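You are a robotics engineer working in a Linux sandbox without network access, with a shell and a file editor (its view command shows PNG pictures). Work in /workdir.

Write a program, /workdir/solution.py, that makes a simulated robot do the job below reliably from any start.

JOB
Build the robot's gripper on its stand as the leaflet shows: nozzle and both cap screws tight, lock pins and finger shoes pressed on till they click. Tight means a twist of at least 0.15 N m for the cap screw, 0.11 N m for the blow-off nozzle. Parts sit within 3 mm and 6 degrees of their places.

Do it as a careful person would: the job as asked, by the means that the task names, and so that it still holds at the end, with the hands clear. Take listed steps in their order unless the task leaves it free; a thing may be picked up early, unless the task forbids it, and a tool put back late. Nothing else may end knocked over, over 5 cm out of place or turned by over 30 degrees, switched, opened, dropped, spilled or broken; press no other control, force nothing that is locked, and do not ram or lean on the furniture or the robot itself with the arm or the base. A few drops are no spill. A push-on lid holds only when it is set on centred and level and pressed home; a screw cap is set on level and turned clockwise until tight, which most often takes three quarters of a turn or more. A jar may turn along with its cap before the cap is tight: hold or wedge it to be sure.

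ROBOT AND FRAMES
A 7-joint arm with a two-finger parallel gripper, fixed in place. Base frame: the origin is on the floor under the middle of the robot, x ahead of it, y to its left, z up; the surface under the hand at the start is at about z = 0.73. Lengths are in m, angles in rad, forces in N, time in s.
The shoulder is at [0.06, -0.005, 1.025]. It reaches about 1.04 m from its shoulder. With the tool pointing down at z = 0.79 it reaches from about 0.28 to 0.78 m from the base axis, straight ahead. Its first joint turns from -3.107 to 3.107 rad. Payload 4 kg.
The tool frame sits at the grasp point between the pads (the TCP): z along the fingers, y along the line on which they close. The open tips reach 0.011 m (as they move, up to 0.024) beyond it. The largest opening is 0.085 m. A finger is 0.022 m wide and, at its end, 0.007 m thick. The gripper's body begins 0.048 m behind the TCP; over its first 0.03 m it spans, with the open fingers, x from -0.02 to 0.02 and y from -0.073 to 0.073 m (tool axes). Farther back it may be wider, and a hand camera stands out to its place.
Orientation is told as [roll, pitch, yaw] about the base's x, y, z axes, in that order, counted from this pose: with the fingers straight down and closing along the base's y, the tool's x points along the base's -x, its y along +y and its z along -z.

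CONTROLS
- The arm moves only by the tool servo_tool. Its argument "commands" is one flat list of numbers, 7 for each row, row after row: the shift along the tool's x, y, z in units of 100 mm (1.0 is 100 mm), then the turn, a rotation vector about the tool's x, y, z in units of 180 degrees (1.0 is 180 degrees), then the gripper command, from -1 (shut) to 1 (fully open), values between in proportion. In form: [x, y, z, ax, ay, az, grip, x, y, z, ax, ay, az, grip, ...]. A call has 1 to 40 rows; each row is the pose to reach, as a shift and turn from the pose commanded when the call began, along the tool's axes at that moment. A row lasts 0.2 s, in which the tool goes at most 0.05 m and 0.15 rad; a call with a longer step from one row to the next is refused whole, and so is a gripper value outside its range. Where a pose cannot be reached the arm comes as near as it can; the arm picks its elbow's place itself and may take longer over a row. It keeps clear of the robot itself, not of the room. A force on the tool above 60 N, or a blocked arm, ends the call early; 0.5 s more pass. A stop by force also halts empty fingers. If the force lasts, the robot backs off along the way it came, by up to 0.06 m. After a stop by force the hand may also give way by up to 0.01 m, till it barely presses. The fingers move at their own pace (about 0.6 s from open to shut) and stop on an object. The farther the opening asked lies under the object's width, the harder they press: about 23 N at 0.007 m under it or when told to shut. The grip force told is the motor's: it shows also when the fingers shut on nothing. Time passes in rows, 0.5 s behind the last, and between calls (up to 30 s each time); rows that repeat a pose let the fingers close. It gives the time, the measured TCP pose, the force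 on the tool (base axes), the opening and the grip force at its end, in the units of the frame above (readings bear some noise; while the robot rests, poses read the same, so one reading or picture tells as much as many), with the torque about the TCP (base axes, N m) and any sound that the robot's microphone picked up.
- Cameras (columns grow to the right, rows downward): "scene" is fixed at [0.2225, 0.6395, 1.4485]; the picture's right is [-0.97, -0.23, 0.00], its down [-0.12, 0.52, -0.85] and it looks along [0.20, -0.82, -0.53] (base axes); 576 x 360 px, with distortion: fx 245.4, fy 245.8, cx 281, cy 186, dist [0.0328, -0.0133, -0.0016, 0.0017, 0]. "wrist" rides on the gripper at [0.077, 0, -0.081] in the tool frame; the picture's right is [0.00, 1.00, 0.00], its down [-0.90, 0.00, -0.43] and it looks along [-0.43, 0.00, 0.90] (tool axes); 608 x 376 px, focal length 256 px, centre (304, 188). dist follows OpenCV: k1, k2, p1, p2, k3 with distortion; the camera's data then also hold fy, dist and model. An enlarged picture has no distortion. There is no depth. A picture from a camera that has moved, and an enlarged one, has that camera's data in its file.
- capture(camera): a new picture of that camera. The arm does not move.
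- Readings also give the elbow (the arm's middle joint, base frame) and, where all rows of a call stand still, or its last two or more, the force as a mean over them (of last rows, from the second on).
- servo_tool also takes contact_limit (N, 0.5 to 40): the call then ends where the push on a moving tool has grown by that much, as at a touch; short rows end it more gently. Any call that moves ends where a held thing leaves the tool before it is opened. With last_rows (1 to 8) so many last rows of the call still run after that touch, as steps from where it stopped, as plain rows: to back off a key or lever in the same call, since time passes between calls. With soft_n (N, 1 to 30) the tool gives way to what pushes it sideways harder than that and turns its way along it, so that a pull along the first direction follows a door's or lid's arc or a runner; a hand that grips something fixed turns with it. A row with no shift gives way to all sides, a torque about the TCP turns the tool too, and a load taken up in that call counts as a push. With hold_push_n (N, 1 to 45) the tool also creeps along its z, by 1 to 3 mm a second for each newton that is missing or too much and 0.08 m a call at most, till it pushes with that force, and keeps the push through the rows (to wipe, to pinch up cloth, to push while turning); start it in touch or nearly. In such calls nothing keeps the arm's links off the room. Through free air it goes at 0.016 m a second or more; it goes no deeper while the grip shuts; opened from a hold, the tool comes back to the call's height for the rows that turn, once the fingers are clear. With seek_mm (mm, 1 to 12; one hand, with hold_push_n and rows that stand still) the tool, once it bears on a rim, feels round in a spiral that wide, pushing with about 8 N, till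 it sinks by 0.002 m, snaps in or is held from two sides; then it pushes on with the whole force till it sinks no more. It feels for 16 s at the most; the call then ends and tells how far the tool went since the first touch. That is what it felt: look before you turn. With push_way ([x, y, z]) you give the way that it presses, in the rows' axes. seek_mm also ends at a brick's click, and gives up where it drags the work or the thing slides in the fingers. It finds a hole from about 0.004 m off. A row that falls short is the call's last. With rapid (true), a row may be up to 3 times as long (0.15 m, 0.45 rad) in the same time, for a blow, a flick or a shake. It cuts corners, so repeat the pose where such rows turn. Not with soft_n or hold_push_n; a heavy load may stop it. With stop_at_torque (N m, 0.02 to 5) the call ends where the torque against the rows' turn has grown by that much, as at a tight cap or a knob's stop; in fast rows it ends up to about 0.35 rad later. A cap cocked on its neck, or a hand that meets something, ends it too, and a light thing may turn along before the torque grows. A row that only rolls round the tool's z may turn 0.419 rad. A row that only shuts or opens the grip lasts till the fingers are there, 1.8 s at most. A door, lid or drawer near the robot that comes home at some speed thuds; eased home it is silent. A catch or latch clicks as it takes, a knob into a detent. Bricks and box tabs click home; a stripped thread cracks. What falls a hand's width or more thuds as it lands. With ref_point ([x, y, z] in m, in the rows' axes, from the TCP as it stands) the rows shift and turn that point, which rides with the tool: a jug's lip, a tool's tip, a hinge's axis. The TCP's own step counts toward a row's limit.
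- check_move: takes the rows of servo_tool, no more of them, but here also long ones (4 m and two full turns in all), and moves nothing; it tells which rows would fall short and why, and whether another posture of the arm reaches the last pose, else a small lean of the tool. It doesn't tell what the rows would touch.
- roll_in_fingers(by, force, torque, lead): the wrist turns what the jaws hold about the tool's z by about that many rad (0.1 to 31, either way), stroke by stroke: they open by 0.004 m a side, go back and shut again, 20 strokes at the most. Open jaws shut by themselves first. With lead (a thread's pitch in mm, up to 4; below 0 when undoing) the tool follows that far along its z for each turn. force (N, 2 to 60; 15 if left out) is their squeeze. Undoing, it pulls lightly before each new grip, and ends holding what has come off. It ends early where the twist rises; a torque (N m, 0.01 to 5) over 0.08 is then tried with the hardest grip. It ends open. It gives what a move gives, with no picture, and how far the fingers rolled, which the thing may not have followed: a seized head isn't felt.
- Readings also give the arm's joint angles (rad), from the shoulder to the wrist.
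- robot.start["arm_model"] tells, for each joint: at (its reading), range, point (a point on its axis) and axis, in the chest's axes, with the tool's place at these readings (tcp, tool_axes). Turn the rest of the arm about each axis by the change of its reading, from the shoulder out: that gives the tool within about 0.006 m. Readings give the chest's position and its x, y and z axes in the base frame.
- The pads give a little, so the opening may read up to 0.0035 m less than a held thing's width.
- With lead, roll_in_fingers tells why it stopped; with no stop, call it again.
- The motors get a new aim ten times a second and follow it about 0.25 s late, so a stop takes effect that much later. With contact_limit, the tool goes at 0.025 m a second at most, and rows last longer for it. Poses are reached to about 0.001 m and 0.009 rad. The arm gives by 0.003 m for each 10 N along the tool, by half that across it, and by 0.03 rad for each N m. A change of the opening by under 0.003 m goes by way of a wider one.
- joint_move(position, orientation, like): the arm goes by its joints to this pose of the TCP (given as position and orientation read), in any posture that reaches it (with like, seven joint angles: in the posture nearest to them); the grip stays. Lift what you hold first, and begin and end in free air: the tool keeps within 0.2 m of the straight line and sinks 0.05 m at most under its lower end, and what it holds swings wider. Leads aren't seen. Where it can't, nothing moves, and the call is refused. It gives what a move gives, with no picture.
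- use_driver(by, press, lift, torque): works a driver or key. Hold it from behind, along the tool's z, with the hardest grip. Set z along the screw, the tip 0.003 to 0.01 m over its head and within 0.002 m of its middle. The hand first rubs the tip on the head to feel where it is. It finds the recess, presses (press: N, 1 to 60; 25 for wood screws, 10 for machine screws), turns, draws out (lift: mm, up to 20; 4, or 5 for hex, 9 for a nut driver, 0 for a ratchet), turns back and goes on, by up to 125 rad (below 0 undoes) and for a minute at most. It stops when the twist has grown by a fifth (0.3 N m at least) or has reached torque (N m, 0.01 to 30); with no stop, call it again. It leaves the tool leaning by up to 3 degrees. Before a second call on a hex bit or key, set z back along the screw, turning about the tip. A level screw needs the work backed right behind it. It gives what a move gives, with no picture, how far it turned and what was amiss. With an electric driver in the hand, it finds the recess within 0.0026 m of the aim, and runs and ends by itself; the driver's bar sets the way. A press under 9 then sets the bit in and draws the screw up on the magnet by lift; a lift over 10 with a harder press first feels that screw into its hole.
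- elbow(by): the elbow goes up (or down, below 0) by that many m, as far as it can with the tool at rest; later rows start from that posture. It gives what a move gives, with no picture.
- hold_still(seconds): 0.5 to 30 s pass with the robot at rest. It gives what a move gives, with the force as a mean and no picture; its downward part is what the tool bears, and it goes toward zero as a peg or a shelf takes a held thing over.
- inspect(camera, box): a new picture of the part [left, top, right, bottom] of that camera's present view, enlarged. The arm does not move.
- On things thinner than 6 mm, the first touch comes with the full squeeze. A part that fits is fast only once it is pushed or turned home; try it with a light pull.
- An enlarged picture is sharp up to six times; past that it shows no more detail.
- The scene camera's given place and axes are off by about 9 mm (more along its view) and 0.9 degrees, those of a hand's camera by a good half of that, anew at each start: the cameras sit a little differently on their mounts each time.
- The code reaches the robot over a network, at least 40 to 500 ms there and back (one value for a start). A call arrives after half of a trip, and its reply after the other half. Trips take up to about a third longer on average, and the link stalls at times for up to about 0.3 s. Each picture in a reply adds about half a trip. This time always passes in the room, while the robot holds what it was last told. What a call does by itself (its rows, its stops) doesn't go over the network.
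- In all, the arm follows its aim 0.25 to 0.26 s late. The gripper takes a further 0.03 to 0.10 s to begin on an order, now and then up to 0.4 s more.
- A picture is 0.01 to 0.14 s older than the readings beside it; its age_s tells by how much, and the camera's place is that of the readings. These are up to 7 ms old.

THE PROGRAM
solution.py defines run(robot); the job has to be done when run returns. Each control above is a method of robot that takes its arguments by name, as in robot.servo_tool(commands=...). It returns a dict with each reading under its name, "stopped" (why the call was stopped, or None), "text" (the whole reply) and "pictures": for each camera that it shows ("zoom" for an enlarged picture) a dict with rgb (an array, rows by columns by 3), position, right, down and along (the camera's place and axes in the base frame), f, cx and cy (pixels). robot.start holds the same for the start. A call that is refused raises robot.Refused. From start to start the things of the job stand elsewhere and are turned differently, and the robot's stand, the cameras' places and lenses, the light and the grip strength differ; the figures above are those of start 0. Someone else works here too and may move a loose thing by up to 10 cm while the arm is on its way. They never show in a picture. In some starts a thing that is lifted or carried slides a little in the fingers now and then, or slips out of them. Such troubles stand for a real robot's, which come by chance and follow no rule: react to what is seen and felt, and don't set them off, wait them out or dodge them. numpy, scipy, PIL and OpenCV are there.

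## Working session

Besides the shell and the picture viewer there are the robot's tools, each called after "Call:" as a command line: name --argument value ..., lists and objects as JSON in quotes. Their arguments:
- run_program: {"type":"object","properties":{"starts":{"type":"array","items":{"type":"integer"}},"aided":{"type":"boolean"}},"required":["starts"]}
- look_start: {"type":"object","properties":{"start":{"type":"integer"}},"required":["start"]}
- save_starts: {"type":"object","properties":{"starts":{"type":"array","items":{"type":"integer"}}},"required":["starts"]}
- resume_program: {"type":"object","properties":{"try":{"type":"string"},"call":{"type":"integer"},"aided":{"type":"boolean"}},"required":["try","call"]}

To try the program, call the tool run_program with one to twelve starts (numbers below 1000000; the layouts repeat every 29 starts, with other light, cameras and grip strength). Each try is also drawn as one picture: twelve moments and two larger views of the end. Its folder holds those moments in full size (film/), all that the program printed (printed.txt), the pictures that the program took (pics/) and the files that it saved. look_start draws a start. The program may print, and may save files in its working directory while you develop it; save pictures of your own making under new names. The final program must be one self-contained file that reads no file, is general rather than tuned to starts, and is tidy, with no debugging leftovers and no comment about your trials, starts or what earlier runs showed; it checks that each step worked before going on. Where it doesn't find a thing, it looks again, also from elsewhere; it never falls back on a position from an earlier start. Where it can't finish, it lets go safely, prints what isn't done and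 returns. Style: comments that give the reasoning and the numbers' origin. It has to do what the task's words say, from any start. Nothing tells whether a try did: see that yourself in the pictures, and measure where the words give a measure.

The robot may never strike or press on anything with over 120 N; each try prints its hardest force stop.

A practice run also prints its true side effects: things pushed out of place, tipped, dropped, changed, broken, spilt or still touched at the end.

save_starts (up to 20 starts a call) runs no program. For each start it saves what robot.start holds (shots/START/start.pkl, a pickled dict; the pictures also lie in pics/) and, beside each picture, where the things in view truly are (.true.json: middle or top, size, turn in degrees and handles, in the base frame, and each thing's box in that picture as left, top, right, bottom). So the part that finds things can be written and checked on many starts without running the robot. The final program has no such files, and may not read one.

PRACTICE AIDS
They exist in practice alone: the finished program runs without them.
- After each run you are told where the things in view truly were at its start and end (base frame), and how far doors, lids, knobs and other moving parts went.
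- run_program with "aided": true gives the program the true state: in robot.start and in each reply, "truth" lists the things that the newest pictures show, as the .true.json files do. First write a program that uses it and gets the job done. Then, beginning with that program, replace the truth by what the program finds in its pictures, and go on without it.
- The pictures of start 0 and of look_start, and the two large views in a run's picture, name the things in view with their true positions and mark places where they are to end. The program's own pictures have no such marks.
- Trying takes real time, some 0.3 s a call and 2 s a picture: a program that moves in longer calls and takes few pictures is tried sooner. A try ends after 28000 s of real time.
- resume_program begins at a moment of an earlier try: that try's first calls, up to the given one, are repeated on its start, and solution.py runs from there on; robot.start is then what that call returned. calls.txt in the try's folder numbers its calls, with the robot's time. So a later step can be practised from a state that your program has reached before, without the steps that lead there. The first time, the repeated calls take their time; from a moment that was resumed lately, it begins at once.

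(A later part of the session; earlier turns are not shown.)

Call:
run_program --starts '[337,338,340,341,342,344,345,346,324,330]' --aided false

```text
start 337: the program ran to its end; ended at 870 s after 518 calls; force stops 0; side effects: none; picture: runs/036_start337/film.png
truly, at the start (base frame, m): adapter plate middle [0.384, -0.221, 0.737], turned 60.0 degrees; gripper body middle [0.674, -0.383, 0.756], turned 98.0 degrees; steel dowel middle [0.751, 0.085, 0.743], turned -7.0 degrees; jaw sensor middle [0.536, 0.374, 0.751], turned -62.0 degrees; gripper finger middle [0.591, -0.374, 0.758], turned -10.0 degrees; steel dowel middle [0.594, 0.357, 0.743], turned -166.0 degrees; jaw sensor middle [0.775, -0.099, 0.751], turned 80.0 degrees; gripper finger middle [0.653, -0.211, 0.758], turned -20.0 degrees; cap screw middle [0.483, -0.074, 0.743], turned -108.0 degrees; lock pin middle [0.749, 0.044, 0.747], turned -15.0 degrees; finger shoe middle [0.646, 0.228, 0.767], turned 90.0 degrees; cap screw middle [0.481, 0.191, 0.743], turned -87.0 degrees; lock pin middle [0.577, 0.132, 0.756], turned -154.0 degrees; finger shoe middle [0.572, 0.283, 0.767], turned -112.0 degrees; blow-off nozzle middle [0.653, 0.169, 0.788], turned -90.0 degrees
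truly, at the end (base frame, m): adapter plate middle [0.615, -0.021, 0.777], turned -90.0 degrees; gripper body middle [0.8, -0.009, 0.751], turned -94.0 degrees; steel dowel middle [0.604, 0.033, 0.787], turned -56.0 degrees; jaw sensor middle [0.536, 0.374, 0.751], turned -62.0 degrees; gripper finger middle [0.591, -0.374, 0.758], turned -10.0 degrees; steel dowel middle [0.604, -0.043, 0.787], turned 123.0 degrees; jaw sensor middle [0.775, -0.099, 0.751], turned 80.0 degrees; gripper finger middle [0.653, -0.211, 0.758], turned -20.0 degrees; cap screw middle [0.483, -0.074, 0.743], turned -108.0 degrees; finger shoe middle [0.646, 0.228, 0.767], turned 90.0 degrees; cap screw middle [0.481, 0.191, 0.743], turned -87.0 degrees; lock pin middle [0.577, 0.132, 0.756], turned -154.0 degrees; finger shoe middle [0.572, 0.283, 0.767], turned -112.0 degrees; blow-off nozzle middle [0.653, 0.169, 0.788], turned -90.0 degrees
Trouble with mounting the body: the gripper body has left the fingers.
Trouble with mounting the body: the gripper body is not to be seen.
Trouble with mounting the body: the gripper body is not to be seen.
Trouble with mounting the body: the gripper body is not to be seen.
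Trouble with mounting the body: the gripper body is not to be seen.
Trouble with mounting the body: the gripper body is not to be seen.
Trouble with mounting the body: the gripper body is not to be seen.
Trouble with mounting the body: the gripper body is not to be seen.
Not done: mounting the body, mounting the left screw, mounting the right screw, tightening the screws, putting the key back, mounting the nozzle, tightening the nozzle, mounting the left sensor, mounting the right sensor, mounting the left finger, mounting the right finger, mounting the left pin, mounting the right pin, mounting the left shoe, mounting the right shoe.

start 338: the program ran to its end; ended at 2348 s after 935 calls; force stops 0; side effects: none; picture: runs/036_start338/film.png
truly, at the start (base frame, m): adapter plate middle [0.404, -0.072, 0.737], turned -16.0 degrees; gripper body middle [0.579, -0.429, 0.756], turned -31.0 degrees; steel dowel middle [0.57, 0.056, 0.753], turned 40.0 degrees; jaw sensor middle [0.708, 0.105, 0.751], turned -58.0 degrees; gripper finger middle [0.431, -0.227, 0.758], turned 170.0 degrees; steel dowel middle [0.601, 0.128, 0.753], turned 124.0 degrees; jaw sensor middle [0.721, 0.26, 0.751], turned -53.0 degrees; gripper finger middle [0.621, -0.215, 0.758], turned 107.0 degrees; cap screw middle [0.57, 0.026, 0.753], turned -140.0 degrees; lock pin middle [0.46, 0.025, 0.747], turned -177.0 degrees; finger shoe middle [0.613, 0.317, 0.767], turned 161.0 degrees; cap screw middle [0.715, 0.218, 0.743], turned 106.0 degrees; lock pin middle [0.695, -0.011, 0.747], turned -67.0 degrees; finger shoe middle [0.655, 0.321, 0.767], turned -170.0 degrees; blow-off nozzle middle [0.653, 0.219, 0.788], turned -90.0 degrees; t-handle hex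 key middle [0.748, -0.185, 0.796], turned -90.0 degrees
truly, at the end (base frame, m): adapter plate middle [0.615, 0.029, 0.777], turned -90.0 degrees; gripper body middle [0.604, 0.045, 0.81], turned -91.0 degrees; jaw sensor middle [0.582, 0.022, 0.815], turned -77.0 degrees; gripper finger middle [0.616, 0.078, 0.858], turned 89.0 degrees; jaw sensor middle [0.583, 0.069, 0.815], turned -69.0 degrees; gripper finger middle [0.615, 0.012, 0.858], turned -90.0 degrees; cap screw middle [0.615, 0.111, 0.787], turned -85.0 degrees; lock pin middle [0.616, 0.087, 0.841], turned -88.0 degrees; finger shoe middle [0.615, 0.025, 0.884], turned 89.0 degrees; cap screw middle [0.615, -0.021, 0.787], turned -38.0 degrees; lock pin middle [0.615, 0.003, 0.841], turned 23.0 degrees; finger shoe middle [0.616, 0.065, 0.884], turned -92.0 degrees; blow-off nozzle middle [0.615, -0.053, 0.815], turned -102.0 degrees; t-handle hex key middle [0.746, -0.185, 0.796], turned -90.0 degrees; leaflet middle [0.906, -0.038, 0.863], turned -93.0 degrees
Trouble with clearing the stand: the dowel has left the fingers.
Trouble with tightening the screws: the key has slid to the finger tips.
Trouble with tightening the screws: the key has slid to the finger tips.

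start 340: the program ran to its end; ended at 784 s after 465 calls; force stops 0; side effects: none; picture: runs/036_start340/film.png
truly, at the start (base frame, m): adapter plate middle [0.39, -0.21, 0.737], turned -144.0 degrees; gripper body middle [0.637, -0.408, 0.756], turned -80.0 degrees; steel dowel middle [0.497, 0.114, 0.743], turned -51.0 degrees; jaw sensor middle [0.51, -0.014, 0.751], turned -2.0 degrees; gripper finger middle [0.786, -0.19, 0.758], turned 66.0 degrees; steel dowel middle [0.626, -0.056, 0.753], turned 91.0 degrees; jaw sensor middle [0.507, 0.084, 0.751], turned 80.0 degrees; gripper finger middle [0.903, -0.452, 0.758], turned -172.0 degrees; cap screw middle [0.711, -0.191, 0.743], turned 64.0 degrees; lock pin middle [0.691, 0.309, 0.747], turned -173.0 degrees; finger shoe middle [0.606, 0.207, 0.767], turned 99.0 degrees; cap screw middle [0.632, -0.183, 0.753], turned -122.0 degrees; lock pin middle [0.588, 0.025, 0.747], turned -13.0 degrees; finger shoe middle [0.604, 0.104, 0.767], turned 134.0 degrees; blow-off nozzle middle [0.653, 0.069, 0.788], turned -90.0 degrees
truly, at the end (base frame, m): adapter plate middle [0.39, -0.21, 0.737], turned -144.0 degrees; gripper body middle [0.637, -0.408, 0.756], turned -80.0 degrees; steel dowel middle [0.497, 0.114, 0.743], turned -51.0 degrees; jaw sensor middle [0.51, -0.014, 0.751], turned -2.0 degrees; gripper finger middle [0.786, -0.19, 0.758], turned 66.0 degrees; steel dowel middle [0.626, -0.056, 0.753], turned 91.0 degrees; jaw sensor middle [0.507, 0.084, 0.751], turned 80.0 degrees; gripper finger middle [0.903, -0.452, 0.758], turned -172.0 degrees; cap screw middle [0.711, -0.191, 0.743], turned 64.0 degrees; lock pin middle [0.691, 0.309, 0.747], turned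 -173.0 degrees; finger shoe middle [0.606, 0.207, 0.767], turned 99.0 degrees; cap screw middle [0.584, 0.025, 0.735], turned -109.0 degrees; lock pin middle [0.509, 0.001, 0.738], turned 40.0 degrees; finger shoe middle [0.604, 0.104, 0.767], turned 134.0 degrees; blow-off nozzle middle [0.653, 0.069, 0.788], turned -90.0 degrees
Trouble with clearing the stand: the cap screw has left the fingers.
Trouble with clearing the stand: the cap screw is not to be seen.
Trouble with clearing the stand: the cap screw is not to be seen.
Trouble with clearing the stand: the cap screw is not to be seen.
Trouble with clearing the stand: the cap screw is not to be seen.
Trouble with clearing the stand: the cap screw is not to be seen.
Trouble with clearing the stand: the cap screw is not to be seen.
Trouble with clearing the stand: the cap screw is not to be seen.
Not done: clearing the stand, mounting the plate, mounting the left dowel, mounting the right dowel, mounting the body, mounting the left screw, mounting the right screw, tightening the screws, putting the key back, mounting the nozzle, tightening the nozzle, mounting the left sensor, mounting the right sensor, mounting the left finger, mounting the right finger, mounting the left pin, mounting the right pin, mounting the left shoe, mounting the right shoe.

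start 341: the program ran to its end; ended at 1743 s after 762 calls; force stops 0; side effects: none; picture: runs/036_start341/film.png
truly, at the start (base frame, m): adapter plate middle [0.439, -0.344, 0.737], turned 91.0 degrees; gripper body middle [0.707, -0.351, 0.756], turned -58.0 degrees; steel dowel middle [0.74, 0.265, 0.743], turned 60.0 degrees; jaw sensor middle [0.514, 0.301, 0.751], turned -107.0 degrees; gripper finger middle [0.432, -0.052, 0.758], turned 117.0 degrees; steel dowel middle [0.616, 0.422, 0.743], turned -25.0 degrees; jaw sensor middle [0.714, 0.318, 0.738], turned 112.0 degrees; gripper finger middle [0.544, -0.104, 0.758], turned 0.0 degrees; cap screw middle [0.702, 0.077, 0.743], turned -58.0 degrees; lock pin middle [0.698, 0.006, 0.747], turned -7.0 degrees; finger shoe middle [0.553, 0.258, 0.767], turned 145.0 degrees; cap screw middle [0.53, 0.171, 0.743], turned 28.0 degrees; lock pin middle [0.502, 0.085, 0.747], turned 129.0 degrees; finger shoe middle [0.613, 0.242, 0.767], turned 110.0 degrees; blow-off nozzle middle [0.653, 0.219, 0.788], turned -90.0 degrees; t-handle hex key middle [0.748, -0.185, 0.796], turned -90.0 degrees
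truly, at the end (base frame, m): adapter plate middle [0.615, 0.028, 0.777], turned -90.0 degrees; gripper body middle [0.604, 0.044, 0.81], turned -90.0 degrees; jaw sensor middle [0.582, 0.068, 0.815], turned -106.0 degrees; gripper finger middle [0.615, 0.011, 0.858], turned -90.0 degrees; jaw sensor middle [0.582, 0.021, 0.815], turned 100.0 degrees; gripper finger middle [0.616, 0.077, 0.858], turned 90.0 degrees; cap screw middle [0.615, 0.111, 0.787], turned 27.0 degrees; lock pin middle [0.615, 0.002, 0.841], turned 81.0 degrees; finger shoe middle [0.616, 0.024, 0.884], turned 89.0 degrees; cap screw middle [0.615, -0.021, 0.787], turned 48.0 degrees; lock pin middle [0.616, 0.086, 0.841], turned -156.0 degrees; finger shoe middle [0.616, 0.064, 0.884], turned 89.0 degrees; blow-off nozzle middle [0.614, -0.053, 0.815], turned -104.0 degrees; t-handle hex key middle [0.746, -0.186, 0.796], turned -90.0 degrees; leaflet middle [0.953, 0.163, 0.863], turned -94.0 degrees

start 342: the program ran to its end; ended at 2776 s after 1169 calls; force stops 0; side effects: none; picture: runs/036_start342/film.png
truly, at the start (base frame, m): adapter plate middle [0.473, -0.045, 0.737], turned -77.0 degrees; gripper body middle [0.616, -0.259, 0.756], turned -32.0 degrees; steel dowel middle [0.727, 0.307, 0.743], turned 156.0 degrees; jaw sensor middle [0.53, 0.025, 0.751], turned -136.0 degrees; gripper finger middle [0.713, -0.408, 0.758], turned 170.0 degrees; steel dowel middle [0.719, 0.25, 0.743], turned -27.0 degrees; jaw sensor middle [0.486, 0.195, 0.751], turned 6.0 degrees; gripper finger middle [0.477, -0.417, 0.758], turned -41.0 degrees; cap screw middle [0.457, -0.009, 0.757], turned 110.0 degrees; lock pin middle [0.486, 0.097, 0.747], turned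 -145.0 degrees; finger shoe middle [0.61, 0.283, 0.767], turned 105.0 degrees; cap screw middle [0.773, -0.014, 0.743], turned -20.0 degrees; lock pin middle [0.724, 0.159, 0.747], turned 92.0 degrees; finger shoe middle [0.557, 0.221, 0.767], turned -163.0 degrees; blow-off nozzle middle [0.653, 0.219, 0.788], turned -90.0 degrees; t-handle hex key middle [0.748, -0.185, 0.796], turned -90.0 degrees
truly, at the end (base frame, m): adapter plate middle [0.615, 0.029, 0.777], turned -90.0 degrees; gripper body middle [0.605, 0.045, 0.81], turned -90.0 degrees; jaw sensor middle [0.583, 0.022, 0.815], turned -136.0 degrees; gripper finger middle [0.616, 0.078, 0.858], turned 90.0 degrees; jaw sensor middle [0.583, 0.069, 0.815], turned -25.0 degrees; gripper finger middle [0.615, 0.012, 0.858], turned -90.0 degrees; lock pin middle [0.616, 0.087, 0.841], turned -70.0 degrees; finger shoe middle [0.616, 0.065, 0.884], turned 90.0 degrees; cap screw middle [0.615, 0.111, 0.787], turned -74.0 degrees; lock pin middle [0.615, 0.003, 0.841], turned 139.0 degrees; finger shoe middle [0.615, 0.025, 0.884], turned -90.0 degrees; blow-off nozzle middle [0.615, -0.053, 0.815], turned -104.0 degrees; t-handle hex key middle [0.746, -0.185, 0.796], turned -90.0 degrees; leaflet middle [0.903, 0.104, 0.863], turned -90.0 degrees
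Trouble with mounting the right finger: the finger has left the fingers.
Trouble with mounting the right pin: the lock pin has left the fingers.
Trouble with mounting the right pin: the lock pin could not be taken up.
Trouble with mounting the right pin: the lock pin could not be taken up.

start 344: the program ran to its end; ended at 2513 s after 1089 calls; force stops 0; side effects: none; picture: runs/036_start344/film.png
truly, at the start (base frame, m): adapter plate middle [0.546, -0.375, 0.737], turned 81.0 degrees; gripper body middle [0.667, -0.166, 0.756], turned -107.0 degrees; steel dowel middle [0.739, 0.162, 0.743], turned -71.0 degrees; jaw sensor middle [0.526, 0.087, 0.751], turned 23.0 degrees; gripper finger middle [0.558, -0.15, 0.758], turned -143.0 degrees; steel dowel middle [0.527, -0.009, 0.743], turned -3.0 degrees; jaw sensor middle [0.63, 0.152, 0.751], turned 28.0 degrees; gripper finger middle [0.764, -0.273, 0.758], turned -70.0 degrees; cap screw middle [0.614, 0.099, 0.745], turned 46.0 degrees; lock pin middle [0.71, 0.05, 0.747], turned 169.0 degrees; finger shoe middle [0.642, 0.328, 0.767], turned -61.0 degrees; cap screw middle [0.58, -0.099, 0.743], turned 154.0 degrees; lock pin middle [0.73, 0.199, 0.747], turned 138.0 degrees; finger shoe middle [0.589, 0.269, 0.767], turned 148.0 degrees; blow-off nozzle middle [0.653, 0.219, 0.788], turned -90.0 degrees
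truly, at the end (base frame, m): adapter plate middle [0.615, 0.029, 0.777], turned -90.0 degrees; gripper body middle [0.604, 0.045, 0.81], turned -90.0 degrees; jaw sensor middle [0.582, 0.069, 0.815], turned 9.0 degrees; gripper finger middle [0.615, 0.012, 0.858], turned -90.0 degrees; jaw sensor middle [0.582, 0.021, 0.815], turned -47.0 degrees; gripper finger middle [0.615, 0.078, 0.858], turned 90.0 degrees; cap screw middle [0.615, -0.021, 0.787], turned 170.0 degrees; lock pin middle [0.615, 0.087, 0.841], turned -101.0 degrees; finger shoe middle [0.615, 0.065, 0.884], turned -89.0 degrees; cap screw middle [0.615, 0.111, 0.787], turned -176.0 degrees; lock pin middle [0.615, 0.003, 0.84], turned -147.0 degrees; finger shoe middle [0.615, 0.025, 0.884], turned 90.0 degrees; blow-off nozzle middle [0.615, -0.053, 0.815], turned -105.0 degrees; t-handle hex key middle [0.748, -0.185, 0.796], turned -90.0 degrees; leaflet middle [0.932, 0.153, 0.863], turned -93.0 degrees
Trouble with clearing the stand: the cap screw could not be taken up.
Trouble with clearing the stand: the cap screw could not be taken up.
Trouble with tightening the screws: the key has slid to the finger tips.
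Trouble with tightening the screws: the screw binds 6 mm above its seat.

start 345: the program ran to its end; ended at 1528 s after 678 calls; force stops 0; side effects: none; picture: runs/036_start345/film.png
truly, at the start (base frame, m): adapter plate middle [0.593, -0.293, 0.737], turned -165.0 degrees; gripper body middle [0.711, -0.061, 0.758], turned -66.0 degrees; steel dowel middle [0.527, 0.041, 0.743], turned -26.0 degrees; jaw sensor middle [0.523, -0.045, 0.751], turned 123.0 degrees; gripper finger middle [0.602, -0.405, 0.758], turned -177.0 degrees; steel dowel middle [0.537, 0.088, 0.743], turned 143.0 degrees; jaw sensor middle [0.724, 0.274, 0.751], turned -124.0 degrees; gripper finger middle [0.742, -0.365, 0.758], turned -178.0 degrees; cap screw middle [0.479, 0.209, 0.743], turned -105.0 degrees; lock pin middle [0.512, 0.287, 0.747], turned 117.0 degrees; finger shoe middle [0.64, 0.26, 0.767], turned -68.0 degrees; cap screw middle [0.486, -0.008, 0.743], turned -131.0 degrees; lock pin middle [0.4, 0.286, 0.747], turned -172.0 degrees; finger shoe middle [0.607, 0.214, 0.767], turned -77.0 degrees; blow-off nozzle middle [0.653, 0.169, 0.788], turned -90.0 degrees; t-handle hex key middle [0.748, -0.235, 0.796], turned -90.0 degrees
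truly, at the end (base frame, m): adapter plate middle [0.615, -0.021, 0.777], turned -90.0 degrees; gripper body middle [0.604, -0.005, 0.81], turned -90.0 degrees; jaw sensor middle [0.583, -0.029, 0.815], turned 123.0 degrees; gripper finger middle [0.615, 0.028, 0.858], turned 90.0 degrees; jaw sensor middle [0.583, 0.019, 0.815], turned -139.0 degrees; gripper finger middle [0.616, -0.038, 0.858], turned -90.0 degrees; cap screw middle [0.615, 0.061, 0.787], turned -54.0 degrees; lock pin middle [0.615, -0.047, 0.841], turned -152.0 degrees; finger shoe middle [0.616, -0.025, 0.884], turned -90.0 degrees; cap screw middle [0.615, -0.071, 0.787], turned 129.0 degrees; lock pin middle [0.616, 0.037, 0.841], turned -126.0 degrees; finger shoe middle [0.615, 0.015, 0.884], turned -90.0 degrees; blow-off nozzle middle [0.615, -0.103, 0.815], turned -118.0 degrees; t-handle hex key middle [0.749, -0.235, 0.796], turned -90.0 degrees; leaflet middle [0.923, 0.0, 0.863], turned -94.0 degrees

start 346: the program ran to its end; ended at 1618 s after 698 calls; force stops 0; side effects: none; picture: runs/036_start346/film.png
truly, at the start (base frame, m): adapter plate middle [0.488, -0.235, 0.737], turned -83.0 degrees; gripper body middle [0.692, -0.029, 0.758], turned -97.0 degrees; steel dowel middle [0.589, 0.388, 0.743], turned -140.0 degrees; jaw sensor middle [0.482, 0.272, 0.738], turned -99.0 degrees; gripper finger middle [0.641, -0.443, 0.758], turned -35.0 degrees; steel dowel middle [0.459, 0.218, 0.743], turned -75.0 degrees; jaw sensor middle [0.694, 0.199, 0.751], turned -151.0 degrees; gripper finger middle [0.493, 0.01, 0.758], turned 63.0 degrees; cap screw middle [0.596, -0.089, 0.753], turned 134.0 degrees; lock pin middle [0.409, 0.091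, 0.747], turned 7.0 degrees; finger shoe middle [0.617, 0.264, 0.767], turned -100.0 degrees; cap screw middle [0.493, -0.104, 0.743], turned 6.0 degrees; lock pin middle [0.542, -0.026, 0.747], turned -92.0 degrees; finger shoe middle [0.651, 0.203, 0.767], turned -85.0 degrees; blow-off nozzle middle [0.653, 0.169, 0.788], turned -90.0 degrees
truly, at the end (base frame, m): adapter plate middle [0.615, -0.021, 0.777], turned -90.0 degrees; gripper body middle [0.604, -0.005, 0.81], turned -90.0 degrees; jaw sensor middle [0.582, -0.029, 0.815], turned 45.0 degrees; gripper finger middle [0.615, 0.028, 0.858], turned 90.0 degrees; jaw sensor middle [0.582, 0.019, 0.815], turned -167.0 degrees; gripper finger middle [0.615, -0.038, 0.858], turned -91.0 degrees; cap screw middle [0.615, 0.061, 0.787], turned -55.0 degrees; lock pin middle [0.615, -0.047, 0.841], turned -99.0 degrees; finger shoe middle [0.615, -0.025, 0.884], turned -91.0 degrees; cap screw middle [0.614, -0.071, 0.787], turned -76.0 degrees; lock pin middle [0.615, 0.037, 0.841], turned 132.0 degrees; finger shoe middle [0.615, 0.015, 0.884], turned -90.0 degrees; blow-off nozzle middle [0.614, -0.103, 0.815], turned -118.0 degrees; t-handle hex key middle [0.748, -0.235, 0.796], turned -90.0 degrees; leaflet middle [0.945, 0.046, 0.863], turned -93.0 degrees

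start 324: the program ran to its end; ended at 2295 s after 1123 calls; force stops 0; side effects: none; picture: runs/036_start324/film.png
truly, at the start (base frame, m): adapter plate middle [0.42, -0.384, 0.737], turned 80.0 degrees; gripper body middle [0.654, -0.285, 0.756], turned -64.0 degrees; steel dowel middle [0.632, 0.05, 0.743], turned 179.0 degrees; jaw sensor middle [0.555, 0.326, 0.751], turned 163.0 degrees; gripper finger middle [0.623, -0.448, 0.758], turned 71.0 degrees; steel dowel middle [0.461, -0.021, 0.743], turned -17.0 degrees; jaw sensor middle [0.477, 0.143, 0.751], turned 70.0 degrees; gripper finger middle [0.485, -0.159, 0.758], turned 122.0 degrees; cap screw middle [0.616, -0.144, 0.753], turned -68.0 degrees; lock pin middle [0.516, -0.049, 0.747], turned 106.0 degrees; finger shoe middle [0.605, 0.215, 0.767], turned 114.0 degrees; cap screw middle [0.471, 0.007, 0.743], turned 86.0 degrees; lock pin middle [0.519, 0.148, 0.747], turned -150.0 degrees; finger shoe middle [0.651, 0.229, 0.767], turned -29.0 degrees; blow-off nozzle middle [0.653, 0.119, 0.788], turned -90.0 degrees
truly, at the end (base frame, m): adapter plate middle [0.616, -0.072, 0.777], turned -90.0 degrees; gripper body middle [0.605, -0.055, 0.81], turned -90.0 degrees; jaw sensor middle [0.582, -0.032, 0.815], turned 134.0 degrees; gripper finger middle [0.615, -0.023, 0.858], turned 90.0 degrees; jaw sensor middle [0.583, -0.08, 0.815], turned 55.0 degrees; gripper finger middle [0.616, -0.089, 0.858], turned -90.0 degrees; cap screw middle [0.616, -0.121, 0.787], turned -143.0 degrees; lock pin middle [0.615, -0.013, 0.841], turned -13.0 degrees; finger shoe middle [0.615, -0.036, 0.884], turned 90.0 degrees; cap screw middle [0.615, 0.011, 0.787],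 turned 169.0 degrees; lock pin middle [0.616, -0.097, 0.841], turned -73.0 degrees; finger shoe middle [0.616, -0.076, 0.884], turned -90.0 degrees; blow-off nozzle middle [0.616, -0.153, 0.815], turned -114.0 degrees; t-handle hex key middle [0.747, -0.285, 0.796], turned -90.0 degrees; leaflet middle [0.944, -0.055, 0.863], turned -85.0 degrees
Trouble with clearing the stand: the cap screw has left the fingers.
Trouble with clearing the stand: the cap screw is not to be seen.
Trouble with clearing the stand: the cap screw is not to be seen.
Trouble with tightening the screws: the key has turned in the fingers.
Trouble with tightening the screws: the key has slid to the finger tips.

start 330: the program ran to its end; ended at 1601 s after 762 calls; force stops 0; side effects: none; picture: runs/036_start330/film.png
truly, at the start (base frame, m): adapter plate middle [0.488, -0.279, 0.737], turned -125.0 degrees; gripper body middle [0.457, -0.056, 0.756], turned 85.0 degrees; steel dowel middle [0.793, 0.275, 0.743], turned 156.0 degrees; jaw sensor middle [0.584, -0.051, 0.751], turned -85.0 degrees; gripper finger middle [0.691, -0.09, 0.758], turned -173.0 degrees; steel dowel middle [0.638, 0.003, 0.753], turned -64.0 degrees; jaw sensor middle [0.508, 0.287, 0.751], turned 135.0 degrees; gripper finger middle [0.66, -0.274, 0.758], turned 52.0 degrees; cap screw middle [0.758, 0.109, 0.743], turned 100.0 degrees; lock pin middle [0.571, 0.295, 0.755], turned 45.0 degrees; finger shoe middle [0.62, 0.241, 0.767], turned 118.0 degrees; cap screw middle [0.792, -0.052, 0.743], turned 139.0 degrees; lock pin middle [0.517, 0.232, 0.747], turned 34.0 degrees; finger shoe middle [0.622, 0.288, 0.767], turned 89.0 degrees; blow-off nozzle middle [0.703, 0.219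, 0.788], turned -90.0 degrees; t-handle hex key middle [0.798, -0.185, 0.796], turned -90.0 degrees
truly, at the end (base frame, m): adapter plate middle [0.665, 0.028, 0.777], turned -90.0 degrees; gripper body middle [0.654, 0.045, 0.81], turned -90.0 degrees; jaw sensor middle [0.632, 0.069, 0.815], turned -100.0 degrees; gripper finger middle [0.665, 0.012, 0.858], turned -90.0 degrees; jaw sensor middle [0.632, 0.021, 0.815], turned 105.0 degrees; gripper finger middle [0.665, 0.077, 0.858], turned 90.0 degrees; cap screw middle [0.665, -0.021, 0.787], turned 167.0 degrees; lock pin middle [0.665, 0.087, 0.841], turned 137.0 degrees; finger shoe middle [0.665, 0.025, 0.884], turned 90.0 degrees; cap screw middle [0.665, 0.111, 0.787], turned 40.0 degrees; lock pin middle [0.665, 0.003, 0.841], turned 93.0 degrees; finger shoe middle [0.665, 0.064, 0.884], turned 90.0 degrees; blow-off nozzle middle [0.665, -0.053, 0.815], turned -102.0 degrees; t-handle hex key middle [0.796, -0.186, 0.796], turned -90.0 degrees; leaflet middle [0.943, 0.074, 0.863], turned -89.0 degrees
```

```bash
cd /workdir; cp solution.py dev/final_036.py; cp -r src dev/src_036; ls runs/036_start337 runs/036_start340; cat runs/036_start337/printed.txt | head -5; grep -n "" runs/036_start340/calls.txt | sed -n 1,140p | cut -c1-170
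```

```text
runs/036_start337:
calls.txt
film
film.png
pics
printed.txt
solution.py

runs/036_start340:
calls.txt
film
film.png
pics
printed.txt
solution.py
Trouble with mounting the body: the gripper body has left the fingers.
Trouble with mounting the body: the gripper body is not to be seen.
Trouble with mounting the body: the gripper body is not to be seen.
Trouble with mounting the body: the gripper body is not to be seen.
Trouble with mounting the body: the gripper body is not to be seen.
1:1 8.4 s joint_move
2:2 10.3 s servo_tool
3:3 10.5 s capture
4:4 13.8 s servo_tool
5:5 14.0 s inspect
6:6 18.6 s servo_tool
7:7 20.1 s elbow
8:8 21.4 s servo_tool
9:9 21.6 s inspect
10:10 24.2 s servo_tool
11:11 24.4 s inspect
12:12 28.0 s servo_tool
13:13 28.2 s inspect
14:14 31.8 s servo_tool
15:15 32.0 s inspect
16:16 35.7 s servo_tool
17:17 35.9 s inspect
18:18 38.9 s servo_tool
19:19 39.0 s capture
20:20 42.5 s servo_tool
21:21 42.6 s inspect
22:22 45.2 s servo_tool
23:23 45.4 s inspect
24:24 48.1 s servo_tool
25:25 48.3 s inspect
26:26 50.9 s servo_tool
27:27 51.0 s inspect
28:28 53.6 s servo_tool
29:29 53.8 s inspect
30:30 56.0 s servo_tool
31:31 56.2 s inspect
32:32 58.8 s servo_tool
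33:33 59.0 s inspect
34:34 61.6 s servo_tool
35:35 61.8 s inspect
36:36 64.4 s servo_tool
37:37 64.6 s inspect
38:38 67.2 s servo_tool
39:39 67.4 s inspect
40:40 69.8 s servo_tool
41:41 70.0 s inspect
42:42 72.6 s servo_tool
43:43 72.8 s inspect
44:44 75.4 s servo_tool
45:45 75.6 s inspect
46:46 78.2 s servo_tool
47:47 78.4 s inspect
48:48 81.0 s servo_tool
49:49 81.2 s inspect
50:50 83.6 s servo_tool
51:51 83.8 s inspect
52:52 86.4 s servo_tool
53:53 86.6 s inspect
54:54 89.2 s servo_tool
55:55 89.5 s inspect
56:56 92.3 s servo_tool
57:57 92.5 s inspect
58:58 95.1 s servo_tool
59:59 95.3 s inspect
60:60 104.2 s servo_tool
61:61 104.4 s inspect
62:62 107.0 s servo_tool
63:63 109.8 s elbow
64:64 111.2 s servo_tool
65:65 111.4 s inspect
66:66 128.4 s servo_tool
67:67 128.6 s inspect
68:68 131.2 s servo_tool
69:69 131.4 s inspect
70:70 137.1 s servo_tool
71:71 137.3 s inspect
72:72 138.9 s servo_tool
73:73 140.2 s servo_tool
74:74 142.8 s servo_tool
75:75 144.2 s servo_tool
76:76 145.3 s servo_tool
77:77 146.4 s servo_tool
78:78 150.5 s servo_tool
79:79 151.6 s servo_tool
80:80 154.1 s servo_tool
81:81 156.8 s servo_tool
82:82 156.9 s inspect
83:83 159.0 s servo_tool
84:84 159.2 s inspect
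85:85 161.2 s servo_tool
86:86 161.4 s inspect
87:87 165.9 s servo_tool
88:88 166.1 s inspect
89:89 169.0 s servo_tool
90:90 169.2 s inspect
91:91 171.8 s servo_tool
92:92 172.0 s inspect
93:93 174.6 s servo_tool
94:94 174.8 s inspect
95:95 177.2 s servo_tool
96:96 177.4 s inspect
97:97 179.8 s servo_tool
98:98 180.0 s inspect
99:99 182.4 s servo_tool
100:100 182.6 s inspect
101:101 185.3 s servo_tool
102:102 185.5 s inspect
103:103 188.1 s servo_tool
104:104 188.3 s inspect
105:105 190.9 s servo_tool
106:106 191.1 s inspect
107:107 193.5 s servo_tool
108:108 193.7 s inspect
109:109 196.3 s servo_tool
110:110 196.5 s inspect
111:111 199.1 s servo_tool
112:112 199.3 s inspect
113:113 201.9 s servo_tool
114:114 202.1 s inspect
115:115 204.5 s servo_tool
116:116 204.7 s inspect
117:117 207.1 s servo_tool
118:118 207.3 s inspect
119:119 209.7 s servo_tool
120:120 209.9 s inspect
121:121 212.7 s servo_tool
122:122 212.8 s inspect
123:123 215.5 s servo_tool
124:124 215.7 s inspect
125:125 218.3 s servo_tool
126:126 218.5 s inspect
127:127 228.7 s servo_tool
128:128 228.8 s inspect
129:129 232.5 s servo_tool
130:130 235.4 s elbow
131:131 236.7 s servo_tool
132:132 236.9 s inspect
133:133 242.4 s servo_tool
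134:134 242.6 s inspect
135:135 246.6 s servo_tool
136:136 246.9 s inspect
137:137 249.0 s servo_tool
138:138 251.5 s servo_tool
139:139 255.4 s servo_tool
140:140 255.6 s inspect
```

```bash
cd /workdir; cat src/f_hand.py
```

```text
# ---------------------------------------------------------------- looking and handling

PARTS = {PLATE: 1, BODY: 1, NOZZLE: 1, SHOE: 2, SENSOR: 2, PIN: 2, FINGER: 2, SCREW: 2, DOWEL: 2}


class Held(Thing):
    """A part in the fingers, with its pose in the tool's frame."""

    def __init__(self, part, pose, centre, width, opening):
        super().__init__(part.shape, pose)
        self.part, self.centre, self.width, self.opening = part, centre, width, opening

    @property
    def grips(self):
        return Grips(self.centre, [inv(self.pose)], [self.width], [0.0])


def alike(pose, thing):
    """The key looks the same turned by half a turn; of the two poses, the one nearer to the thing's."""
    return pose @ turn(z=PI) if thing.shape is KEY and pose[:3, 0] @ thing.pose[:3, 0] < 0 else pose


class Eyes:
    """Finds the things with the wrist camera and keeps their places."""

    def __init__(self, robot):
        self.robot, self.arm = robot, Arm(robot)
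        self.lens = robot.start["pictures"]["wrist"]
        self.camera = None
        self.things = []        # all that stands somewhere
        self.loose = []         # the parts among them that are still to be mounted
        self.held = None
        self.lost = None        # a part that has fallen or been moved, and is not yet found
        self.random = np.random.default_rng(0)

    def others(self, thing):
        return [t for t in self.things if t is not thing]

    def forget(self, part):
        self.things, self.loose = self.others(part), [t for t in self.loose if t is not part]

    def go(self, T, opening=None):
        """Takes the tool through the air to T."""
        arm = self.arm
        for _ in range(3):
            widest = arm.width if self.held else max(opening or 0, arm.width)
            poses = path(arm.aim, T, arm.joints[6], widest, self.held, self.things)
            if poses is None:
                raise Trouble("there is no free way for the hand")
            arrived = arm.follow(poses + [T, T], opening)
            self.feel()
            if arm.raise_elbow(0.45 if arrived else 0.1):
                arrived = arrived and arm.move(T, rest=2)
            if arrived:
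                return
        raise Trouble(f"the arm did not get there ({arm.stopped or 'it fell short'})")

    def feel(self):
        """Checks that what was in the hand still is."""
        if self.held and self.arm.width < self.held.opening - 4:
            part = self.lost = self.held.part
            part.pose, self.held = self.arm.pose @ self.held.pose, None
            raise Trouble(f"the {part.shape.name} has left the fingers")

    def shoot(self, points=None, margin=0.0):
        """A picture from where the camera is: all of it, or enlarged round the points."""
        if points is None:
            picture = self.robot.capture(camera="wrist")["pictures"]["wrist"]
        else:
            local = carry(inv(self.arm.pose @ Camera.MOUNT @ self.camera.error), points)
            depth, size = np.maximum(local[:, 2:], 40), np.array(self.lens["rgb"].shape[1::-1])
            pixels = (self.lens["cx"], self.lens["cy"]) + self.lens["f"] * local[:, :2] / depth
            border = max(margin * self.lens["f"] / depth.mean(), 8)
            low = np.clip(pixels.min(0) - border, 0, size - 40)
            high = np.clip(pixels.max(0) + border, low + 40, size)
            picture = self.robot.inspect(camera="wrist", box=[int(x) for x in (*low, *high)])["pictures"]["zoom"]
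        self.camera = self.camera or Camera(picture["rgb"])
        return View(picture, self.camera, self.arm.width)

    def look(self, point, points, distance, lean=(0, 0, 0), up=None, margin=0.0):
        """Goes to look at a point and gives the view in a list, which is empty if there is no way to."""
        up = unit((point - SHOULDER) * (1, 1, 0)) if up is None else up
        for T in view_poses(point, distance, np.array(lean), up):
            if clearance(Thing(hand_shape(WIDEST, WIDEST), T), self.things) >= 25:
                self.go(T, WIDEST)
                return [self.shoot(points, margin)]
        return []

    def explore(self):
        """Finds the stand, the camera's error, and all the other things."""
        self.things, self.loose = [], []
        aside = self.random.uniform(-0.35, 0.35) if self.camera else 0.0        # a second search looks from elsewhere
        for azimuth in np.array([-0.3, 0.4, -1.0, 1.1]) + aside:
            outward = np.array([np.cos(azimuth), np.sin(azimuth), 0])
            T = next(view_poses(SHOULDER * (1, 1, 0) + BENCH * UP + 600 * outward, 520, np.zeros(3), outward))
            if not self.camera:
                self.arm.unfold(T)
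            self.go(T, WIDEST)
            found = search(STAND, [self.shoot()], [], 1)
            if found and found[0].belief > 0.4:
                break
        else:
            raise Trouble("the stand is not to be seen")
        self.stand = found[0]
        self.things.append(self.stand)
        views = self.calibrate()
        self.things.append(find_leaflet(views, self.stand, self.things))
        self.tray, self.key, self.holder = (self.find(shape, views) for shape in (TRAY, KEY, HOLDER))
        self.key_home = frame(self.key.pose[:3, 0], UP, carry(self.holder.pose, (0, 0, 34 - KEY_DEPTH)))
        # A part that stays hidden might be built over, so there are further looks from other places.
        for again in range(3):
            missing = {shape: count - sum(t.shape is shape for t in self.loose) for shape, count in PARTS.items()}
            if again and any(missing.values()):
                views = self.survey(vary=True)
            for shape, count in missing.items():
                self.loose += self.discover(shape, views, count)

    def calibrate(self):
        """Finds how the camera sits on its mount, from views of the stand that differ in all ways.

        Only views with the stand off their middle tell the camera's roll from the stand's turn, so
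        a wide view and those of a survey count too. All of them are returned, the wide one first.
        """
        X, Y = self.stand.pose[:3, 0], self.stand.pose[:3, 1]
        close, offsets, leeway = [], [], (20, 20, 5, 0.002, 0.002, 1)
        for distance, lean, up in ((340, 0.6 * Y, Y), (260, 0.35 * X, Y + 2 * X), (420, 0 * X, Y + 2 * X),
                                   (300, 0 * X, Y), (260, -0.35 * X, Y - 2 * X), (280, -0.35 * Y, Y)):
            for view in self.look(self.stand.middle, carry(self.stand.pose, STAND.corners), distance, lean, up, 18):
                close.append(view)
                offsets.append((view.hand.pose - self.arm.pose)[:3, 3])
        fit(self.stand, close, [], 14, leeway, calibrate=True)
        views = self.look(carry(self.stand.pose, (0, 190, 0)), None, 520, up=Y) + self.survey()
        if [fit(self.stand, close + views, [], reach, leeway, calibrate=True) for reach in (5, 2)][-1] < SURE:
            raise Trouble("the views of the stand do not agree")
        # The tool's readings, the camera's places and the bench's height differ by a millimetre or so.
        rise = (BENCH - self.stand.pose[2, 3]) * UP
        self.stand.pose = frame(self.stand.pose[:3, 0], UP, self.stand.pose[:3, 3] + rise)
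        self.camera.rise += rise[2]
        self.arm.rebase(np.mean(offsets, axis=0) + rise)
        return views + close

    def survey(self, spots=None, vary=False):
        """Views from above of these spots, or of all the bench round the stand; each overlaps the next by half."""
        if spots is None:
            spots = carry(self.stand.pose, [(x, y, 0) for row, y in enumerate((250, 90, -70, -230))
                                            for x in (-360, -160, 40, 240, 440)[::(-1) ** row]])
        field = np.array([(-210, -125, 0), (210, -125, 0), (210, 125, 0), (-210, 125, 0)]) @ self.stand.pose[:3, :3].T
        offset, lean = self.random.uniform(-1, 1, (2, 3)) * ((70, 70, 0), (0.3, 0.3, 0)) * vary
        return [view for spot in spots + offset
                for view in self.look(spot, spot + field, 440 - 50 * vary, lean, self.stand.pose[:3, 1])]

    def discover(self, shape, views, wanted, near=None):
        """Up to so many new things of a shape. Doubtful ones count only after a close look."""
        def allowed(point):
            # The job's things lie within half a metre of the stand, unless they have been moved or dropped.
            return any(np.linalg.norm((point - centre)[:2]) < radius
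                       for centre, radius in ((self.stand.pose[:3, 3], 520), (near, 200)) if centre is not None)

        kept = []
        for thing in search(shape, views, self.things, wanted, allowed)[:wanted + 3] if wanted else ():
            if len(kept) < wanted and all(np.linalg.norm(t.middle - thing.middle) > shape.radius / 2 for t in kept):
                others = list(self.things)
                self.things.append(thing)
                resting_pose = supported(thing, others)
                if thing.belief > SURE and thing.upright and gap(resting_pose, thing.pose)[0] < 4:
                    thing.pose = resting_pose
                    kept.append(thing)
                # A part that seems to float is a pattern on some other thing.
                elif self.examine(thing) and (shape not in PARTS or clearance(thing, others, 4) < 4
                                              or thing.belief > 0.65):
                    kept.append(thing)
                else:
                    self.forget(thing)
        return kept

    def find(self, shape, views=(), near=None):
        """A new thing of a shape: from these views, else round the point near, else anywhere."""
        found = self.discover(shape, views, 1)
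        if not found and near is not None:
            diagonal = self.stand.pose[:3, 0] + self.stand.pose[:3, 1]
            spots = near * (1, 1, 0) + BENCH * UP + np.outer((-60, 0, 60), diagonal)
            found = self.discover(shape, self.survey(spots), 1, near)
        found = found or self.discover(shape, self.survey(vary=True), 1, near)
        if not found:
            raise Trouble(f"the {shape.name} is not to be seen")
        return found[0]

    def close_views(self, thing, choice=0):
        """A view of the thing from above, and one from the side that hides least of it (choice 1: the other side)."""
        middle, corners = thing.middle, carry(thing.pose, thing.shape.corners)
        distance, outward = 170 + 1.2 * thing.shape.radius, unit((middle - SHOULDER) * (1, 1, 0))
        points = thing.skin()[::7]

        def hidden(lean):
            eye = middle - unit(lean - UP) * distance
            return np.mean(cast(self.others(thing), eye, unit(points - eye))[0] < np.linalg.norm(points - eye, axis=1))

        side = sorted((0.55 * np.cross(UP, outward) * s + 0.15 * outward for s in (1, -1)), key=hidden)[choice]
        return [view for lean in (0 * side, side) for view in self.look(middle, corners, distance, lean, margin=16)]

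    def measure(self, thing, views, others, rise=4.0):
        """Fits a thing that is about where it was thought to be, and up to rise higher or lower; it may lean."""
        axis = thing.pose[:3, abs(thing.pose[2, :3]).argmax()]
        level, upward = abs(axis[2]) > 0.99, axis * np.sign(axis[2])
        squared = pivot(thing.middle, unit(np.cross(upward, UP)) * angle_between(upward, UP)) @ thing.pose
        tries = []
        # A far reach may be led astray by shadows, a short one may not get to the edges.
        for tilt, pose, reach in [(0.002, squared, 4), (0.002, squared, 1.5)] * int(level) + [(0.1, thing.pose, 4)]:
            trial = Thing(thing.shape, pose, thing.placed)
            score = belief(trial, views, others, reach, leeway=(20, 20, rise, tilt, tilt, 1))
            # Resting straight is exact where it holds, so a lean has to be plain to be believed.
            doubt = 0.08 + (abs(trial.pose[2, :3]).max() > np.cos(0.035))
            tries.append((score - doubt * (level and tilt == 0.1) - 0.1 * (reach < 4), score, trial.pose))
        _, thing.belief, thing.pose = max(tries, key=lambda t: t[0])

    def measure_at_rest(self, thing, views, others):
        """Fits a loose thing. What is under it tells its height better than the views do, unless it is propped up."""
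        self.measure(thing, views, others)
        resting_thing = Thing(thing.shape, supported(thing, others), thing.placed)
        sunk = (resting_thing.pose - thing.pose)[2, 3]
        self.measure(resting_thing, views, others, rise=0.05)
        handicap = 0.7 if abs(sunk) < 2.5 or (sunk > 0 and thing.upright) else 1
        if impossible(thing, others) or resting_thing.belief > thing.belief * handicap:
            thing.pose, thing.belief = resting_thing.pose, resting_thing.belief * (not impossible(resting_thing, others))

    def examine(self, thing):
        """Looks closely at a loose thing and puts its pose right; tells whether it is there."""
        others = self.others(thing)
        for _ in range(2):
            aim, views = thing.middle, self.close_views(thing)
            self.measure_at_rest(thing, views, others)
            for rival in search(thing.shape, views, others, 1, propped=True)[:1] if thing.belief < 0.6 else ():
                if np.linalg.norm(rival.middle - thing.middle) < 40:
                    self.measure_at_rest(rival, views, others)
                    if rival.belief > thing.belief:
                        thing.pose, thing.belief = alike(rival.pose, thing), rival.belief
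            if np.linalg.norm(thing.middle - aim) < 12:     # else the views may have cut it off
                break
        if thing.shape is SHOE and thing.belief > 0.35:
            self.find_hollow(thing, views)
        return thing.belief > (0.3 if thing.shape is DOWEL else 0.35)   # a dowel mirrors the mat: faint edges

    def find_hollow(self, shoe, views):
        """A shoe is nearly a cube: finds which side it rests on, and by a look at one end, which end is its foot."""
        for rival in [Thing(SHOE, shoe.pose @ pivot(SHOE.middle, axis * PI / 2)) for axis in np.eye(3)]:
            self.measure_at_rest(rival, views, self.others(shoe))
            if rival.belief > shoe.belief + 0.05:
                shoe.pose, shoe.belief = rival.pose, rival.belief
        poses = shoe.pose, shoe.pose @ shift(z=19) @ UPSIDE_DOWN
        for pose, reverse in (poses, poses[::-1]):
            foot, inward = pose[:3, 3], pose[:3, 2]
            if abs(inward[2]) < 0.5:
                views = self.look(foot, carry(pose, SHOE.corners), 200, 0.9 * inward, margin=10)
            for view in views:
                eye = view.pose[:3, 3]
                free = cast(self.others(shoe), eye, unit(foot - eye)[None])[0][0] > np.linalg.norm(foot - eye)
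                if free and unit(foot - eye) @ inward > 0.3:
                    shoe.pose = pose if hollow(pose, view) else reverse
                    return


class Hands(Eyes):
    """Takes parts up and sets them down."""

    def fetch(self, part, goal=None):
        """Takes a part in hand with a grip that suits the station that goal(things) gives, or any parking place.

        Returns the station and the grip. On the way the part may be set down and gripped anew.
        """
        misses = 0
        for _ in range(10):
            if misses > 3:
                break
            if not self.examine(part):
                self.find_again(part)
            others = self.others(part)
            station = goal and goal(others)
            # Every third miss gives a grip of another kind its chance.
            hops = misses % 3 < 2 and plan(resting(part, others), station, self)
            last = hops and len(hops) == 1
            if not hops and (misses or not part.on_its_head):
                hops = rescue(part, others, station, self)
            if not hops or not self.pick(part, *hops[0][:2]):
                misses += 1
                if not hops or misses == 3:
                    self.nudge(part)
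                continue
            _, grip, end = hops[0]
            if last:
                return end, grip
            self.lower(end, grip)
            self.release(end, grip)
            misses = 0
        raise Trouble(f"the {part.shape.name} could not be taken up")

    def nudge(self, part):
        """Pushes a part that cannot be gripped where it is to some other place."""
        arm, stroke = self.arm, sweep(part, self.others(part), self.random)
        if stroke:
            start, end, opening = stroke
            self.go(start @ shift(z=-HOVER), opening)
            if arm.move(start, step=4, contact_limit=4):
                arm.move(end, step=2, contact_limit=8)
                arm.move(shift(*3 * unit((start - end)[:3, 3])) @ arm.aim)
            arm.move(arm.aim @ shift(z=-HOVER), step=8, contact_limit=10)

    def find_again(self, part):
        """Looks for a part that is no longer where it was."""
        self.lost, self.things = part, self.others(part)
        found = self.find(part.shape, near=part.middle)
        part.pose, part.placed = alike(found.pose, part), False
        self.lost, self.things = None, self.others(found) + [part]
        self.examine(part)

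    def reach(self, part, station, grip):
        """Brings the open fingers round a part. Gives the pose that they will leave it in, or None."""
        arm, (pose, tool, opening) = self.arm, station.choice(grip)
        self.go(tool @ shift(z=-HOVER), opening)
        # A last look, since someone may have moved the part while the arm was on its way.
        view = self.shoot(carry(part.pose, part.shape.corners), 10)
        outline = Outline(part, view, station.things)
        if len(outline.points) > 15 and outline.agreement() < 0.15:
            return None
        arm.move(tool @ shift(z=-25), step=12, contact_limit=6)
        if arm.settle(tool @ shift(z=-20), contact_limit=6):
            if arm.follow([tool @ shift(z=-back) for back in (15, 11, 8, 6, 4, 2, 1, 0, 0, 0)], contact_limit=6):
                if gap(arm.pose, tool)[0] > 1.2:
                    arm.aim = arm.pose
                    arm.move(tool, rest=2, contact_limit=6)
        if gap(arm.pose, tool)[0] < 3:
            return pose
        arm.move(tool @ shift(z=-HOVER), step=12)
        return None

    def pick(self, part, station, grip):
        """Grips a part and lifts it free; tells whether that worked."""
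        arm, grips, opening = self.arm, station.grips, station.choice(grip)[2]
        pose = self.reach(part, station, grip)
        if pose is None:
            return False
        arm.follow([arm.aim], 0)
        if grips.width[grip] - 4 < arm.width < opening - 2:
            in_hand = self.squared(inv(arm.pose) @ pose, grips, grip)
            self.held = Held(part, in_hand, grips.centre, grips.width[grip], arm.width)
            self.things = self.others(part)
            lifted = arm.move(shift(*station.way * (station.depth + 8)) @ arm.aim, step=5, contact_limit=20)
            self.feel()
            if lifted:
                return True
        self.let_go(opening)
        return False

    @staticmethod
    def squared(seen, grips, grip):
        """A part's pose in the shut fingers: they centre and square it, and leave it three freedoms of six."""
        planned = inv(grips.poses[grip])
        centre = carry(planned, grips.centre)
        offset = (carry(seen, grips.centre) - centre) * (1, 0, 1)
        return shift(*offset) @ pivot(centre, rotation_vector(seen @ inv(planned)) * (0, 1, 0)) @ planned

    def check_hold(self):
        """Looks whether the part has slid down in the fingers, and allows for it."""
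        held = self.held
        view = self.shoot(carry(self.arm.pose @ held.pose, held.shape.corners), 10)
        tool = view.hand.pose
        part = Thing(held.shape, tool @ held.pose)
        agreement = fit(part, [view], self.things, 5, (0.1, 0.1, 5, 0.003, 0.003, 0.003))
        slide = (part.pose - tool @ held.pose)[2, 3]
        # One view places a small part to some 2 mm, so less than that is no slide.
        if agreement > 0.4 and slide < -2:
            held.pose = inv(tool) @ shift(z=slide) @ tool @ held.pose

    def sight_tip(self):
        """Finds the held key's tip, which a small pivot in the fingers moves far.

        One view cannot tell its height from its place, so it first touches the tray.
        """
        arm, held, tray = self.arm, self.held, self.tray
        spots = carry(tray.pose, np.mgrid[-70:71:10, 30:51:10, 28:29].reshape(3, -1).T)
        room = np.minimum(np.min([t.distance(spots) for t in self.others(tray)], axis=0), 40)
        spots = spots[np.argsort(np.linalg.norm(spots - tray.middle, axis=1) / 100 - room)]
        stations = (Station(KEY, shift(*spot), 0, self.things, spins=12, grips=held.grips) for spot in spots[:6])
        station = next((s for s in stations if s.suits(0)), None)
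        if station is None:
            return
        pose, tool, _ = station.choice(0)
        self.go(shift(z=25) @ tool)
        arm.move(shift(z=-10) @ tool, step=1.5, contact_limit=2)
        arm.press(-UP, 2, 4)
        self.feel()
        held.pose = held.pose @ shift(z=-self.height(station))
        arm.move(shift(z=25) @ arm.aim, rest=2)
        self.feel()
        # The key pivots about the line on which the fingers close, and so its tip may be out of the first picture.
        for aside in np.outer((0, 22, -22), unit(np.cross(arm.pose[:3, 1], UP))):
            view = self.shoot((arm.pose @ held.pose)[None, :3, 3] + aside, 18)
            tip = find_tip(shift(*aside) @ view.hand.pose @ held.pose, view)
            if tip is not None:
                tip = carry(inv(view.hand.pose), tip)
                held.pose = frame(held.pose[:3, 0], carry(held.pose, HOLDS[KEY][0]) - tip, tip)
                return

    def tap(self, part, force):
        """Pushes on a part's top with the shut fingers; tells how much higher it is than its pose has it."""
        arm = self.arm
        station = Station(part.shape, part.pose, 0, self.others(part), usual_grips(part.shape).straight)
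        tool = station.choice(best_grip(station))[1]
        tool = shift(z=part.skin()[:, 2].max() + tip_reach(0) - tool[2, 3]) @ tool
        self.go(shift(z=15) @ tool, 0)
        arm.move(shift(z=-10) @ tool, step=1.5, contact_limit=3)
        arm.press(-UP, force, 4 + force // 4)
        rise = (arm.pose - tool)[2, 3]
        arm.move(shift(z=30) @ arm.aim, step=10)
        return rise

    def height(self, station):
        """How far the held part still is from a station."""
        return ((self.arm.pose @ self.held.pose) - station.pose)[:3, 3] @ station.way

    def lower(self, station, grip):
        """Brings the held part down to a station, into its hole if it has one."""
        arm, pose, way, depth = self.arm, station.choice(grip)[0], station.way, station.depth

        def tool(height):
            return shift(*way * height) @ pose @ inv(self.held.pose)

        if self.held.shape is KEY and depth:
            self.sight_tip()
        self.go(tool(depth + 20))
        if self.held.shape is not KEY:
            self.check_hold()
        arm.move(tool(depth + 5), step=6, contact_limit=5)
        arm.settle(tool(depth + 5), contact_limit=5)
        # Short rows keep the first touch gentle; the chamfers lead a part in from about half a mm off.
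        arm.move(tool(-3), step=1.5, contact_limit=7)
        self.feel()
        entered = max(3.5, depth - 5) if depth else 6.0
        if depth and self.height(station) > entered:
            arm.press(-way, 5, 6)
        if depth and self.height(station) > entered:
            arm.press(-way, 10, 2, seek_mm=4)
        self.feel()
        if self.height(station) > entered:
            raise Trouble(f"the {self.held.shape.name} stays {self.height(station):.0f} mm above its place")
        if depth > 6 and self.height(station) < -6:
            raise Trouble(f"the {self.held.shape.name} has gone down beside its place")
        if depth > 6 and self.height(station) > 3:
            arm.press(-way, 10, 8)

    def let_go(self, opening):
        """Opens the fingers and draws them back."""
        arm = self.arm
        if self.held:
            self.held.part.pose, self.held.part.placed = arm.pose @ self.held.pose, True
            self.things.append(self.held.part)
        self.held = None
        if arm.force[2] > 3:            # else the arm would spring forward as the fingers open
            arm.move(shift(z=GIVE * (arm.force[2] - 2)) @ arm.aim, rest=1)
        arm.follow([arm.aim], opening)
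        arm.move(arm.aim @ shift(z=-HOVER), step=12, contact_limit=15)

    def release(self, station, grip):
        """Lets go at a station; in a hole of the tray the part slides to the bottom."""
        part = self.held.part
        self.let_go(station.choice(grip)[2])
        if station.depth and self.tray.distance(station.pose[None, :3, 3])[0] < 0:
            part.pose = supported(Thing(part.shape, station.choice(grip)[0]), [self.tray])

    def set_down(self):
        """Parks the held part: upright if the grip allows, else on the bench as it hangs."""
        held = self.held
        hanging, spots = self.arm.pose @ held.pose, free_spots(held.shape, self.stand, self.things)
        hanging[:3, 3] = 0
        for stations in (parking(held.shape, self, self.things, grips=held.grips),
                         on_the_bench(held.shape, hanging, spots, self.things, spins=1, grips=held.grips)):
            for station in sorted(stations, key=lambda s: s.cost.min()):
                if station.suits(0):
                    self.lower(station, 0)
                    return self.release(station, 0)
        raise Trouble(f"there is no place to set the {held.shape.name} down")

    def free_hand(self):
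        """After trouble: sets down what is held and takes the hand up, as far as that can be done."""
        arm = self.arm
        for _ in range(3):
            try:
                arm.aim = arm.pose
                if not self.held:
                    return self.let_go(min(arm.width + 8, WIDEST))
                arm.move(shift(z=25) @ arm.aim, step=3, contact_limit=20)
                self.feel()
                return self.set_down()
            except (Trouble, self.robot.Refused):
                pass
        # With no way to a free place, the part goes straight down till it bears on something.
        arm.move(shift(z=BENCH - arm.pose[2, 3]) @ arm.pose, step=3, contact_limit=5)
        self.let_go(min(arm.width + 8, WIDEST))
```

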